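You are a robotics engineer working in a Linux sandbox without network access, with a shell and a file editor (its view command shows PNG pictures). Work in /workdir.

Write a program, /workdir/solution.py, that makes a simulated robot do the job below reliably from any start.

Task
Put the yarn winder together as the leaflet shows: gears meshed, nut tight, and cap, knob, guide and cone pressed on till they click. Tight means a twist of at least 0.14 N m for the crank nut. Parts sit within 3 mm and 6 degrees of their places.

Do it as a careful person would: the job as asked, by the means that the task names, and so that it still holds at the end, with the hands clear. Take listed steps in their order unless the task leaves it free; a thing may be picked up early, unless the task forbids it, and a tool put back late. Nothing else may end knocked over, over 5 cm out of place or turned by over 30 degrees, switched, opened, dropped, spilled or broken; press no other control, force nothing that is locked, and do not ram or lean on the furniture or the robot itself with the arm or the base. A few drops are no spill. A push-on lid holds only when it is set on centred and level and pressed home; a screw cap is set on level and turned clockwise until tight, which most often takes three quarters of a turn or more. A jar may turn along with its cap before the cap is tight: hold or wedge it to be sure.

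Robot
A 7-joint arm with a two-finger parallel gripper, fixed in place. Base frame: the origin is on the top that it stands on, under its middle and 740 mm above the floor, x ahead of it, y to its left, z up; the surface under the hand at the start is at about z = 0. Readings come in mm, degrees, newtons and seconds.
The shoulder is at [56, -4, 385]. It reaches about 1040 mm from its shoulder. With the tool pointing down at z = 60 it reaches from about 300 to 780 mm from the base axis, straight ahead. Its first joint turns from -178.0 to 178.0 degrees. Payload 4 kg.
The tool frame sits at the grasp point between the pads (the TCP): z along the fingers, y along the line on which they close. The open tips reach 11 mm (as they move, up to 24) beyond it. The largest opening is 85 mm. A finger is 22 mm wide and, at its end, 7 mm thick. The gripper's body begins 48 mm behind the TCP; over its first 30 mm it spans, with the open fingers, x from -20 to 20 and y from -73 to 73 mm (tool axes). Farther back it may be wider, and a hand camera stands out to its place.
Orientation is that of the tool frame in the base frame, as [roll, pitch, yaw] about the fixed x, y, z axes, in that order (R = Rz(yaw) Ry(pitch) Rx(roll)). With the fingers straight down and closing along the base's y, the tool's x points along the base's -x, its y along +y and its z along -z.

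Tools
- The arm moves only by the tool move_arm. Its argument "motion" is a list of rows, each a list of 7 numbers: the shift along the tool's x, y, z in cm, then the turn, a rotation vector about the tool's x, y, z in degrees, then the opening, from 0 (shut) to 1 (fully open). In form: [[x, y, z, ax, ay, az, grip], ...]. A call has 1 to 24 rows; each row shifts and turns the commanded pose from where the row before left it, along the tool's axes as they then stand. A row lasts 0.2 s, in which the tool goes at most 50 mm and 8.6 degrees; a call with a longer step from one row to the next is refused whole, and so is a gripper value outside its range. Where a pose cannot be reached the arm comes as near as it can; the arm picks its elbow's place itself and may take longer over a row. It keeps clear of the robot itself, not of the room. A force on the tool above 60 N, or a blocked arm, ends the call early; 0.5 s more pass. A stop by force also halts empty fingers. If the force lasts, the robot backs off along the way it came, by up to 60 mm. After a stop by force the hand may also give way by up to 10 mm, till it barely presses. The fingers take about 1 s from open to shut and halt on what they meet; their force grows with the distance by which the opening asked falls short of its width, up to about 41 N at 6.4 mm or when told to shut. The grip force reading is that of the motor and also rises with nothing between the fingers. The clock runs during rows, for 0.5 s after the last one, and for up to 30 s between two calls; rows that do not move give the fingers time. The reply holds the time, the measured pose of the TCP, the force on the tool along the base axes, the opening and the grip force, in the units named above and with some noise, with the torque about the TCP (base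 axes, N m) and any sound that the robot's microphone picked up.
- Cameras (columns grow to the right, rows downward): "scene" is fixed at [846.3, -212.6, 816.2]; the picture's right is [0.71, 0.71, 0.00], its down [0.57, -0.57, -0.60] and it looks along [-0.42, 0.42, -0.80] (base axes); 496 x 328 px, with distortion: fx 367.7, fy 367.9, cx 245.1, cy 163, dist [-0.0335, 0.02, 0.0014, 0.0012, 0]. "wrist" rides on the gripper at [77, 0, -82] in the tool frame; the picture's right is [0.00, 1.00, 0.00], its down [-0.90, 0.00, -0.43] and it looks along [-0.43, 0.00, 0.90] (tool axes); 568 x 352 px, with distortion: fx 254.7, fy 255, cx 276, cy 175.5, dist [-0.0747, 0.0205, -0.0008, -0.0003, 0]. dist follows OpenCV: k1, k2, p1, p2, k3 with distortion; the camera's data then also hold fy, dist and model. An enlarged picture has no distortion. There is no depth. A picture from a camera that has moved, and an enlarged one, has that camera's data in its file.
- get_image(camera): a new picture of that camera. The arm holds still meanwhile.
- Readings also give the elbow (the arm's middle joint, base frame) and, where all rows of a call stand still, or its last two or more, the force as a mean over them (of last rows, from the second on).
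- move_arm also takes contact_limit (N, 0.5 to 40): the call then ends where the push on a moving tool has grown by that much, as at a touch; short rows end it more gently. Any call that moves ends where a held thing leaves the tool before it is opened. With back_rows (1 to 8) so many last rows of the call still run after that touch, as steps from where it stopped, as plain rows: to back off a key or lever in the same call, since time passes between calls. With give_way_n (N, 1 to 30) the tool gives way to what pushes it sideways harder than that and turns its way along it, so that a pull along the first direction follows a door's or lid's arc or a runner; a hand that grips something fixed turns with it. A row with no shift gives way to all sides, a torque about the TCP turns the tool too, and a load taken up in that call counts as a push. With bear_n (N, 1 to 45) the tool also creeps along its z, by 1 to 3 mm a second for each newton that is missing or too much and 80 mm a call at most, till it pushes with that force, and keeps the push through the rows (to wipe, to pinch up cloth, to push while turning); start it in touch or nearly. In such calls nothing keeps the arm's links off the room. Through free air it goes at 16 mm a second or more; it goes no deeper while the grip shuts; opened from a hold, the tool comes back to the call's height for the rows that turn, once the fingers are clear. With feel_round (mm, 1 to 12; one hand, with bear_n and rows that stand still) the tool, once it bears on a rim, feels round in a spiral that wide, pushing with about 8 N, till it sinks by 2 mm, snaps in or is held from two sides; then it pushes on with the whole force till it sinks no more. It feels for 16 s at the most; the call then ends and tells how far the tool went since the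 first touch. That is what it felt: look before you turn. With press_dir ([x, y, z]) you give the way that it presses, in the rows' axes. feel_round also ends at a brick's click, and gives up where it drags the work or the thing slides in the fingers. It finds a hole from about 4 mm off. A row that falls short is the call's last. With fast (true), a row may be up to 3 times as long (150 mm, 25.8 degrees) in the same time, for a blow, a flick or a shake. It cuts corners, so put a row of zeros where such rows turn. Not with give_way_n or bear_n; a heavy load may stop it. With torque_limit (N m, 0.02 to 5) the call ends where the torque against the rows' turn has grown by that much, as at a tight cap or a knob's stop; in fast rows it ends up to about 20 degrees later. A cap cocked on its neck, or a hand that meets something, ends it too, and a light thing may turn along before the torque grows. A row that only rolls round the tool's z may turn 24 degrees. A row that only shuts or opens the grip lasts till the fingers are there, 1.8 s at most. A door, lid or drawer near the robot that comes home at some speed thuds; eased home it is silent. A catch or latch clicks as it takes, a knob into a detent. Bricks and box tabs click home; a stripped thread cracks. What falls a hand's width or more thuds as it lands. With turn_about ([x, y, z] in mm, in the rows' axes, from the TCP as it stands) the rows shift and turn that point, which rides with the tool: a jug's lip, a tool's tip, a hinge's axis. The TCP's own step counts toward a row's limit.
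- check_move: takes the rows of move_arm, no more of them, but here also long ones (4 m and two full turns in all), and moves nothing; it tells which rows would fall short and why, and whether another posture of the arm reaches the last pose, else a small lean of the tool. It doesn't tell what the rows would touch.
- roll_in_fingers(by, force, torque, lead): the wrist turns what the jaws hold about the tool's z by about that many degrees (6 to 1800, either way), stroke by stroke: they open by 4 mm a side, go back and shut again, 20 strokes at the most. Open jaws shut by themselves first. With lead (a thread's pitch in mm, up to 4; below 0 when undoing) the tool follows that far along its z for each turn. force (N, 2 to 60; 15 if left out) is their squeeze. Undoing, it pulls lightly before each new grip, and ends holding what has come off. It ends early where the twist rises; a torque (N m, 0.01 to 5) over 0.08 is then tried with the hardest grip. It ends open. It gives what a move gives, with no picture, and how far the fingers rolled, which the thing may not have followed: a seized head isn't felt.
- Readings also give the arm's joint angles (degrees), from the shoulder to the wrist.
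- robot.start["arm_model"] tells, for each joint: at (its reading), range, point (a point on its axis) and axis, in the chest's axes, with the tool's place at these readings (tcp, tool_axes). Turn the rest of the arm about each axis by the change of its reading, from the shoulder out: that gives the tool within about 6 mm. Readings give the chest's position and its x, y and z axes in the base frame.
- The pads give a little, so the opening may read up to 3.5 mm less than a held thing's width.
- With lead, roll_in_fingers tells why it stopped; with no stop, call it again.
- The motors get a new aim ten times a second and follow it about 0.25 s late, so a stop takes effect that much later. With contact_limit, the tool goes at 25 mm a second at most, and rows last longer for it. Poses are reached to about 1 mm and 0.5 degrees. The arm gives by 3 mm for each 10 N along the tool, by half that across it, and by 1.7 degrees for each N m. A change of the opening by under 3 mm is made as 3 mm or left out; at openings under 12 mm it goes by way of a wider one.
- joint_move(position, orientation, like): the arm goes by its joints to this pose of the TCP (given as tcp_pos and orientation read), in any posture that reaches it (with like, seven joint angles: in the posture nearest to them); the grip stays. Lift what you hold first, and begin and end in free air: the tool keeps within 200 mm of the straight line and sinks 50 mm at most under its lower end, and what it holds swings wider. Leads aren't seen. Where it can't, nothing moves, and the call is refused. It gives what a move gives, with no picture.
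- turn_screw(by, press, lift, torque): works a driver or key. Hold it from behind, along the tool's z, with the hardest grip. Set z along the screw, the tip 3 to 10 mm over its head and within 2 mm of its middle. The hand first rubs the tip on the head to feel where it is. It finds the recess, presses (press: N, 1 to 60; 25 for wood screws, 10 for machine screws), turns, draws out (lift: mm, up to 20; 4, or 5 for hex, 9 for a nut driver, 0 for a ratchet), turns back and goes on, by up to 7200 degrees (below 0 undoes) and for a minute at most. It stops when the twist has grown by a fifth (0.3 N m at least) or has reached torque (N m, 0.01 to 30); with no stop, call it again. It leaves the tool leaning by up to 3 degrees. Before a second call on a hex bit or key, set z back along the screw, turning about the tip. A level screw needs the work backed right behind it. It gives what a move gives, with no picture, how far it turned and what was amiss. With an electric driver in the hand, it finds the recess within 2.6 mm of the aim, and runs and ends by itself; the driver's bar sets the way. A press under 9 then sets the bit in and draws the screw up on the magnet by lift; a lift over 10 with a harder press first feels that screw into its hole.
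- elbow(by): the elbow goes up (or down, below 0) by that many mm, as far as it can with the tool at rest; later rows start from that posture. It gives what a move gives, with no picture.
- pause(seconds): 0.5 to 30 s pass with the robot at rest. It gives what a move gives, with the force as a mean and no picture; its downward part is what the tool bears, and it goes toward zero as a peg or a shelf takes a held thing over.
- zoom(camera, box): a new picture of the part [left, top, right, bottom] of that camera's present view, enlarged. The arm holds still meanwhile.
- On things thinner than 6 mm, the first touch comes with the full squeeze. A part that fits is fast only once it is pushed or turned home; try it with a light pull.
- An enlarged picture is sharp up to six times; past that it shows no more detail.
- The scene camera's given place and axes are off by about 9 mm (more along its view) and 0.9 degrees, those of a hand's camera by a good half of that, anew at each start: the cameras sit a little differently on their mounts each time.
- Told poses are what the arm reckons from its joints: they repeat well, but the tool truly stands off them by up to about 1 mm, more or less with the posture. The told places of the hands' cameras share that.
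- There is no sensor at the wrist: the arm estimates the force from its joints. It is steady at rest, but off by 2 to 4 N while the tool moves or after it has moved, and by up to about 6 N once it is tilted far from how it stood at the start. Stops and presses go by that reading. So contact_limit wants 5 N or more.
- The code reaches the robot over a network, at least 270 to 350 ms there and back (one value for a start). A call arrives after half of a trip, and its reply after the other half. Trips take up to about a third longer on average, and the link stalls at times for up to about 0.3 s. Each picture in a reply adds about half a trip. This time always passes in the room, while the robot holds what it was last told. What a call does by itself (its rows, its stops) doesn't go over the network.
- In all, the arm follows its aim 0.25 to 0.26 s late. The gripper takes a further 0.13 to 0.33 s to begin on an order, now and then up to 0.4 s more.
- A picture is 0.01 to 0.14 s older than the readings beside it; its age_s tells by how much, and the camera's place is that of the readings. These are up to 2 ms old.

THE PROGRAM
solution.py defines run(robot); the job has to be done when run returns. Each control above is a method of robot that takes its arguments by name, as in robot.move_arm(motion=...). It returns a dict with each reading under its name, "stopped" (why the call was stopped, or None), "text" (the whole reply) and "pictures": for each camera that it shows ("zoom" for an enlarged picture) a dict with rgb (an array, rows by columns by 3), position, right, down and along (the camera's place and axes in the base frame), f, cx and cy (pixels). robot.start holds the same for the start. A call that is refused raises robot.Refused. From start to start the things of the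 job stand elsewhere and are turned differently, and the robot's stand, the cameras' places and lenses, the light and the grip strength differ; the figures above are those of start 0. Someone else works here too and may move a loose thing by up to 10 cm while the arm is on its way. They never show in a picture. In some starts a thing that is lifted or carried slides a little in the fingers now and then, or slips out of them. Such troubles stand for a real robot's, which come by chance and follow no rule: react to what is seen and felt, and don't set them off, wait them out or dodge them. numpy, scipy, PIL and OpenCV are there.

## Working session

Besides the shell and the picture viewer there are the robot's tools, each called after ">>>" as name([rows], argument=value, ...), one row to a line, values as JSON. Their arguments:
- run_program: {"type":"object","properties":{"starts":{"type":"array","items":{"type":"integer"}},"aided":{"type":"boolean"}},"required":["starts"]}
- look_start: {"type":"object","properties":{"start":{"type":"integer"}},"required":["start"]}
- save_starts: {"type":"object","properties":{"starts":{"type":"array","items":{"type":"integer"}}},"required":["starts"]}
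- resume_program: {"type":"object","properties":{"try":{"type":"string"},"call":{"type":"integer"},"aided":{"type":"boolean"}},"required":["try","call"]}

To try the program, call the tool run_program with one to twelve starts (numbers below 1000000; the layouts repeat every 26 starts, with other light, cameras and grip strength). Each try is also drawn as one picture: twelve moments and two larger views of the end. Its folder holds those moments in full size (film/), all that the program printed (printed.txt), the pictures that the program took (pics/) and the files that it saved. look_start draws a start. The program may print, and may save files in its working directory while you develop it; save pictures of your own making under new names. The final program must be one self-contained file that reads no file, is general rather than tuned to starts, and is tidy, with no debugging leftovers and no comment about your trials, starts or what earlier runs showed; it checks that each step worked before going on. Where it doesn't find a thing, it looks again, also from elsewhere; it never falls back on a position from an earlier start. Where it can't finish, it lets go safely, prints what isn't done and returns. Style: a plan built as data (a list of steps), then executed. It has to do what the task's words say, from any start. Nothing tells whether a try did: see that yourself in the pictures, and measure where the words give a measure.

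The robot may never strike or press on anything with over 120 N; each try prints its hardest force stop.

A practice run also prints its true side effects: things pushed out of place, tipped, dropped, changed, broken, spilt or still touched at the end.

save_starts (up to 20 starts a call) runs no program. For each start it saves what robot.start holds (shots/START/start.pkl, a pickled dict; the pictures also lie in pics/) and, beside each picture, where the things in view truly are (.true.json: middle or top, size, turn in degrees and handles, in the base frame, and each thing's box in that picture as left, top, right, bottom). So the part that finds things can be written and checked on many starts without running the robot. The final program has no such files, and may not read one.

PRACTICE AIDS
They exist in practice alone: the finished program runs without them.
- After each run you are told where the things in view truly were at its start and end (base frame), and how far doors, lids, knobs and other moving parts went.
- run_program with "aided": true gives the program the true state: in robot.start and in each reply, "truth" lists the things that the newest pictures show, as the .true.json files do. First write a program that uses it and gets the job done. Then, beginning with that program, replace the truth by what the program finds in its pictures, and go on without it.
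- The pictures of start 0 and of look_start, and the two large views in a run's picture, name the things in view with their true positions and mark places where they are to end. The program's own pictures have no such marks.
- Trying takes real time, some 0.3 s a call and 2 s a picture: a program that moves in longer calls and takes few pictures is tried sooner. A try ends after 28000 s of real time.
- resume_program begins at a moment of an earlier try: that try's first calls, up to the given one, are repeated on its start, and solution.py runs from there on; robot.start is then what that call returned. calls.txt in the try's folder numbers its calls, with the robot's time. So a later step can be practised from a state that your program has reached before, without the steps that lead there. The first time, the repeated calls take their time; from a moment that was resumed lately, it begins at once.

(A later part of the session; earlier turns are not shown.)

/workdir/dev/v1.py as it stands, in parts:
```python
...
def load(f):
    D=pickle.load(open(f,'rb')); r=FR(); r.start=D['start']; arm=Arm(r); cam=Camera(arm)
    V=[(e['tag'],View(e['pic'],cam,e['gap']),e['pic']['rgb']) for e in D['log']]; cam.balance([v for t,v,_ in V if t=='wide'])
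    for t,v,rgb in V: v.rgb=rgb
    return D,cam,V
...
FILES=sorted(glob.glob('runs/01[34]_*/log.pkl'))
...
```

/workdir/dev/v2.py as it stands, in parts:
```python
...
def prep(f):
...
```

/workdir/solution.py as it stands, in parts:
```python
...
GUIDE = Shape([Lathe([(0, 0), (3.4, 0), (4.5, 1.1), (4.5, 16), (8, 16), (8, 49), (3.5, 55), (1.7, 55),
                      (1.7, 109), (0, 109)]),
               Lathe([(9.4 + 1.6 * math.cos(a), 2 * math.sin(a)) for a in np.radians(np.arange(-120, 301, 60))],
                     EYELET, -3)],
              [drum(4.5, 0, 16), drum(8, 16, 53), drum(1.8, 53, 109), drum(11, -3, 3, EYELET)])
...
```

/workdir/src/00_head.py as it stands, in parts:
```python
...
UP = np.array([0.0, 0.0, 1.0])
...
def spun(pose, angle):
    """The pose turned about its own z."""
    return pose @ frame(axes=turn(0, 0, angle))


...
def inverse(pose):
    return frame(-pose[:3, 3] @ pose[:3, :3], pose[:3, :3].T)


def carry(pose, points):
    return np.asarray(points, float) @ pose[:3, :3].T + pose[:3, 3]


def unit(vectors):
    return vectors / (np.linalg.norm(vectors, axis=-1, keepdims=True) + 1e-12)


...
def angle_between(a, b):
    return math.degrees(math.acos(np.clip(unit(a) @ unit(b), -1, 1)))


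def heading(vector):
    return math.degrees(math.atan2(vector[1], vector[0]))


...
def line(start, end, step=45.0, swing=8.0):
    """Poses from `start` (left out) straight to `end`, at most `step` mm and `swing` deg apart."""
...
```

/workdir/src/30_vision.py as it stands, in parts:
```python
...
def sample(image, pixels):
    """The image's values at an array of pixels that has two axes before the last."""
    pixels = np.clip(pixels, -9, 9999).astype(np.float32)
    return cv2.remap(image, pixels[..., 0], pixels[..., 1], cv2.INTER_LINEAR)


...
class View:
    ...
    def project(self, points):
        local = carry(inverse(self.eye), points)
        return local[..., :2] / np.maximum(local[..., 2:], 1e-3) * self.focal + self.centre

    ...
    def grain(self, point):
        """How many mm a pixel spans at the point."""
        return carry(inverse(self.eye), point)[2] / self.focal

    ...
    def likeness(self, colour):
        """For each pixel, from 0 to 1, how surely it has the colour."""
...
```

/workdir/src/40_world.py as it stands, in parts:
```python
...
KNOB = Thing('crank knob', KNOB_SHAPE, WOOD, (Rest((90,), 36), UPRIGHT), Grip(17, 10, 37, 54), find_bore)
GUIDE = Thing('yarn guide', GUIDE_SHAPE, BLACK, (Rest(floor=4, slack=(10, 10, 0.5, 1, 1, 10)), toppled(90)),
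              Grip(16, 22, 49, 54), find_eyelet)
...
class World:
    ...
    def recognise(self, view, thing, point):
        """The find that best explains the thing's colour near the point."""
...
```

View /workdir/out/a.png

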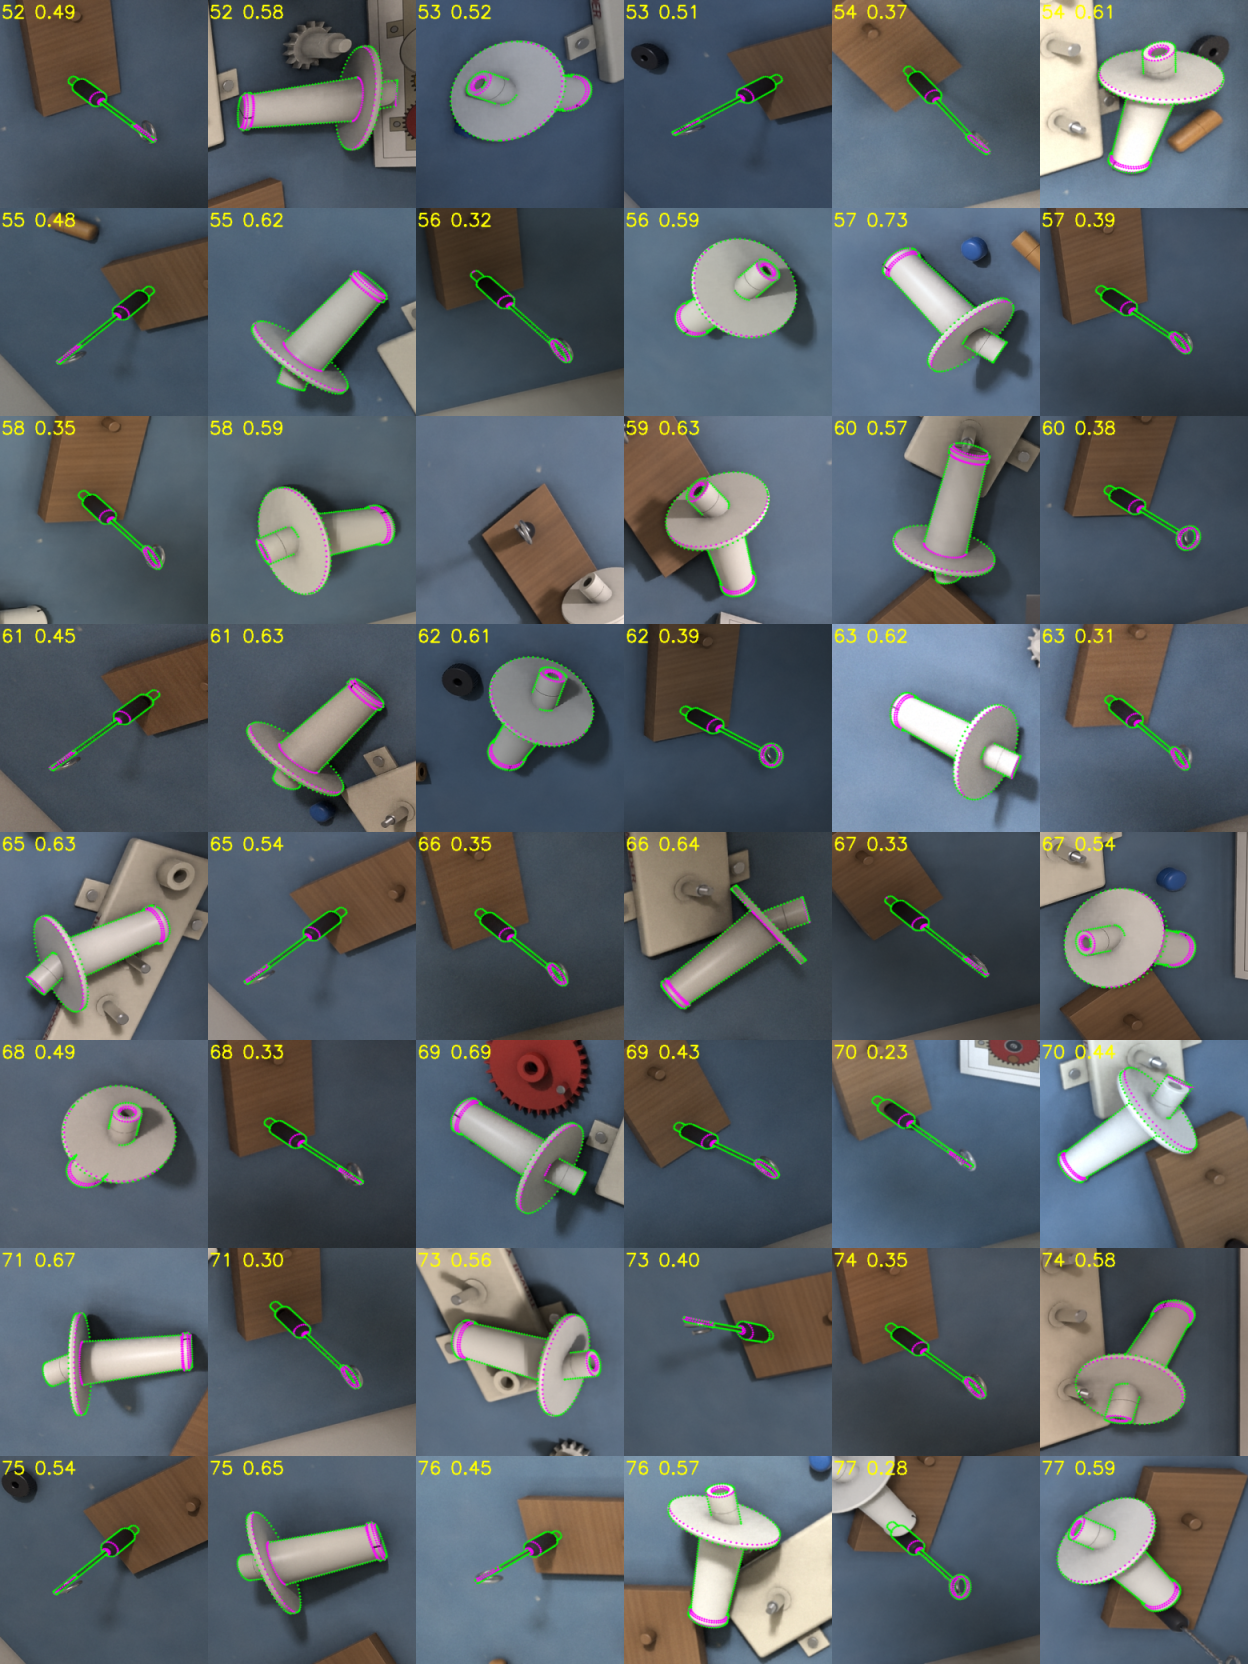

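```bash
cd /workdir && cat > /tmp/d.py <<'E'
import sys; sys.path.insert(0,'dev')
from v2 import *
ims=[]; data=[]
for f in FILES:
    D,cam,V,W,wides=prep(f)
    for t,v,_ in V:
        if t=='yarn guide':
            tr=D['truth'][t]; F=W.recognise(v,GUIDE,np.array(tr['centre']))
            if F.score<.3: continue
            pose=spun(F.pose,tr['yaw']-heading(F.pose[:3,0]))
            c=v.project(carry(pose,(0,0,117))); k=v.grain(carry(pose,(0,0,120)))
            e=unit(carry(inverse(pose),v.eye[:3,3])-(0,0,120))
            g=np.dstack(np.meshgrid(*[np.linspace(-20,20,240)]*2))/k+c
            im=cv2.remap(v.rgb[:,:,::-1].copy(),g[...,0].astype('f'),g[...,1].astype('f'),cv2.INTER_CUBIC)
            im=np.uint8(np.clip(im*(200/np.percentile(im,99.5)),0,255))
            px=lambda p:tuple(np.round(((v.project(carry(pose,p))-c)*k+20)*6).astype(int).tolist())
            for d,col in zip(np.eye(3),[(0,0,255),(0,255,0),(255,0,0)]): cv2.line(im,px(np.array((0,0,120.))),px(d*8+(0,0,120)),col,1)
            cv2.putText(im,f'{f[14:16]} az{heading(e):.0f} el{90-angle_between(e,UP):.0f}',(5,15),0,.5,(0,255,255),1); ims.append((heading(e),im))
            data.append((f,pose))
mont([i for _,i in sorted(ims,key=lambda a:a[0])],7,'out/a.png'); pickle.dump(data,open('out/guides.pkl','wb'))
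E
python /tmp/d.py
```

```text
(no output)
```

View /workdir/out/a.png

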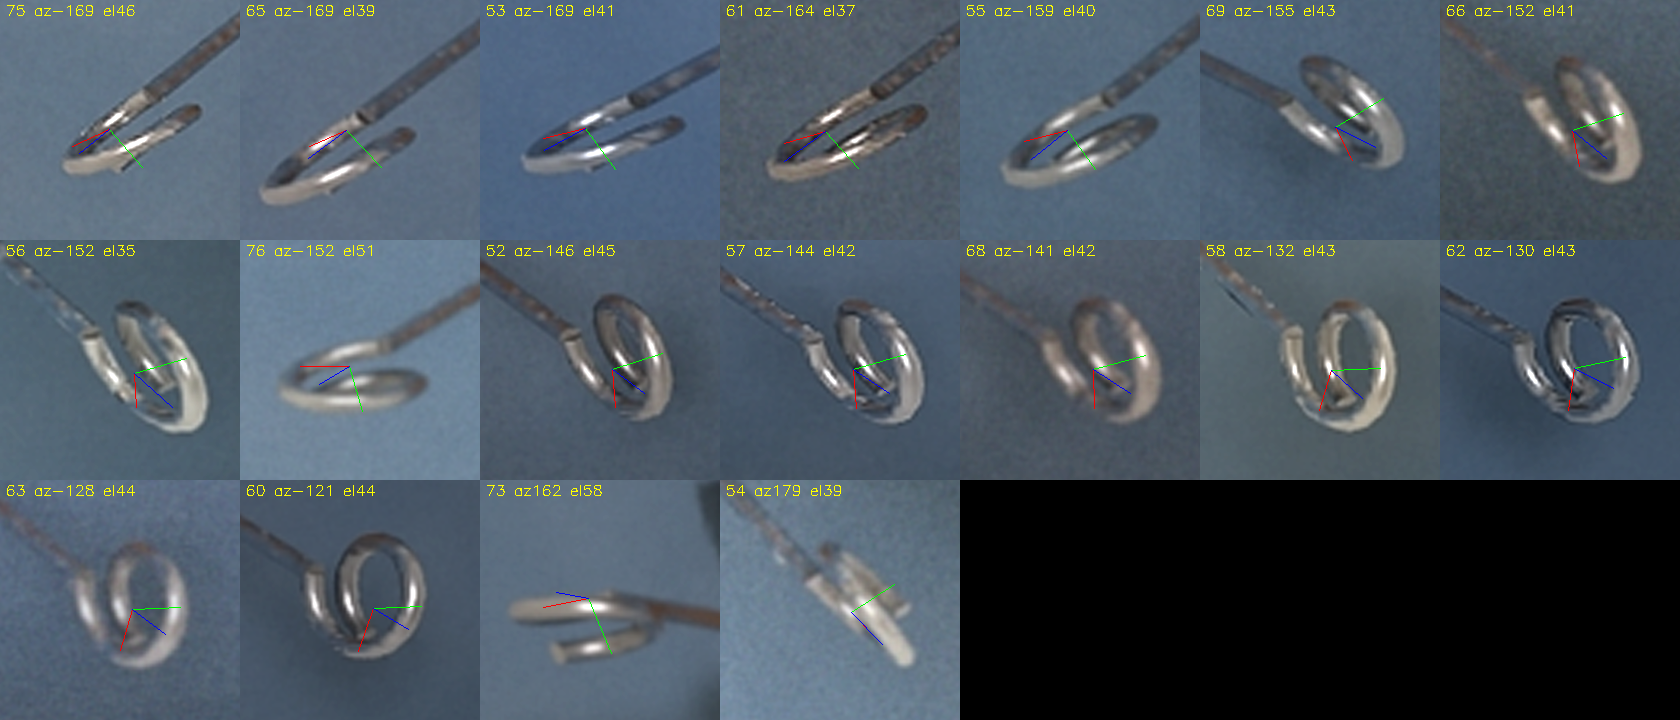

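```bash
cd /workdir && cat > /tmp/d.py <<'E'
import sys; sys.path.insert(0,'dev')
from v2 import *
from scipy.optimize import minimize
data=dict(pickle.load(open('out/guides.pkl','rb'))); S=[]
for f in FILES:
    if f not in data: continue
    D,cam,V,W,wides=prep(f); v=[v for t,v,_ in V if t=='yarn guide'][0]; pose=data[f]
    k=v.grain(carry(pose,(0,0,120))); ev=cv2.GaussianBlur(1-v.likeness(TABLE),(0,0),1.0/k); S.append((v,pose,ev,k))
def helix(z,R,p,n,N=60):
    t=np.linspace(0,n*2*np.pi,N); return np.c_[R*np.sin(t),p*t/2/np.pi,z-R*np.cos(t)]
sh=np.dstack(np.meshgrid(*[np.linspace(-3,3,13)]*2)).reshape(-1,1,2)
def prof(x,n):
    out=[]
    for v,pose,ev,k in S:
        s=sample(ev,v.project(carry(pose,helix(*x,n)))[None]+sh/k); out.append(s[s[:,:45].mean(1).argmax()])
    return np.array(out)
r=minimize(lambda x:-prof(x,1.2).mean(),[120,9,6],method='Nelder-Mead',options=dict(initial_simplex=[[120,9,6],[121,9,6],[120,9.5,6],[120,9,7]],xatol=.03)); print(r.x,r.fun)
print(np.c_[np.linspace(0,1.7,60),prof(r.x,1.7).mean(0)][36:].T)
E
python /tmp/d.py
```

```text
[119.86   8.4    5.64] -0.7775484919548035
[[1.04 1.07 1.09 1.12 1.15 1.18 1.21 1.24 1.27 1.3  1.33 1.35 1.38 1.41 1.44 1.47 1.5  1.53 1.56 1.58 1.61 1.64 1.67 1.7 ]
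 [0.85 0.88 0.89 0.89 0.88 0.85 0.75 0.65 0.64 0.55 0.35 0.16 0.06 0.04 0.03 0.03 0.03 0.04 0.05 0.05 0.05 0.05 0.03 0.01]]
```

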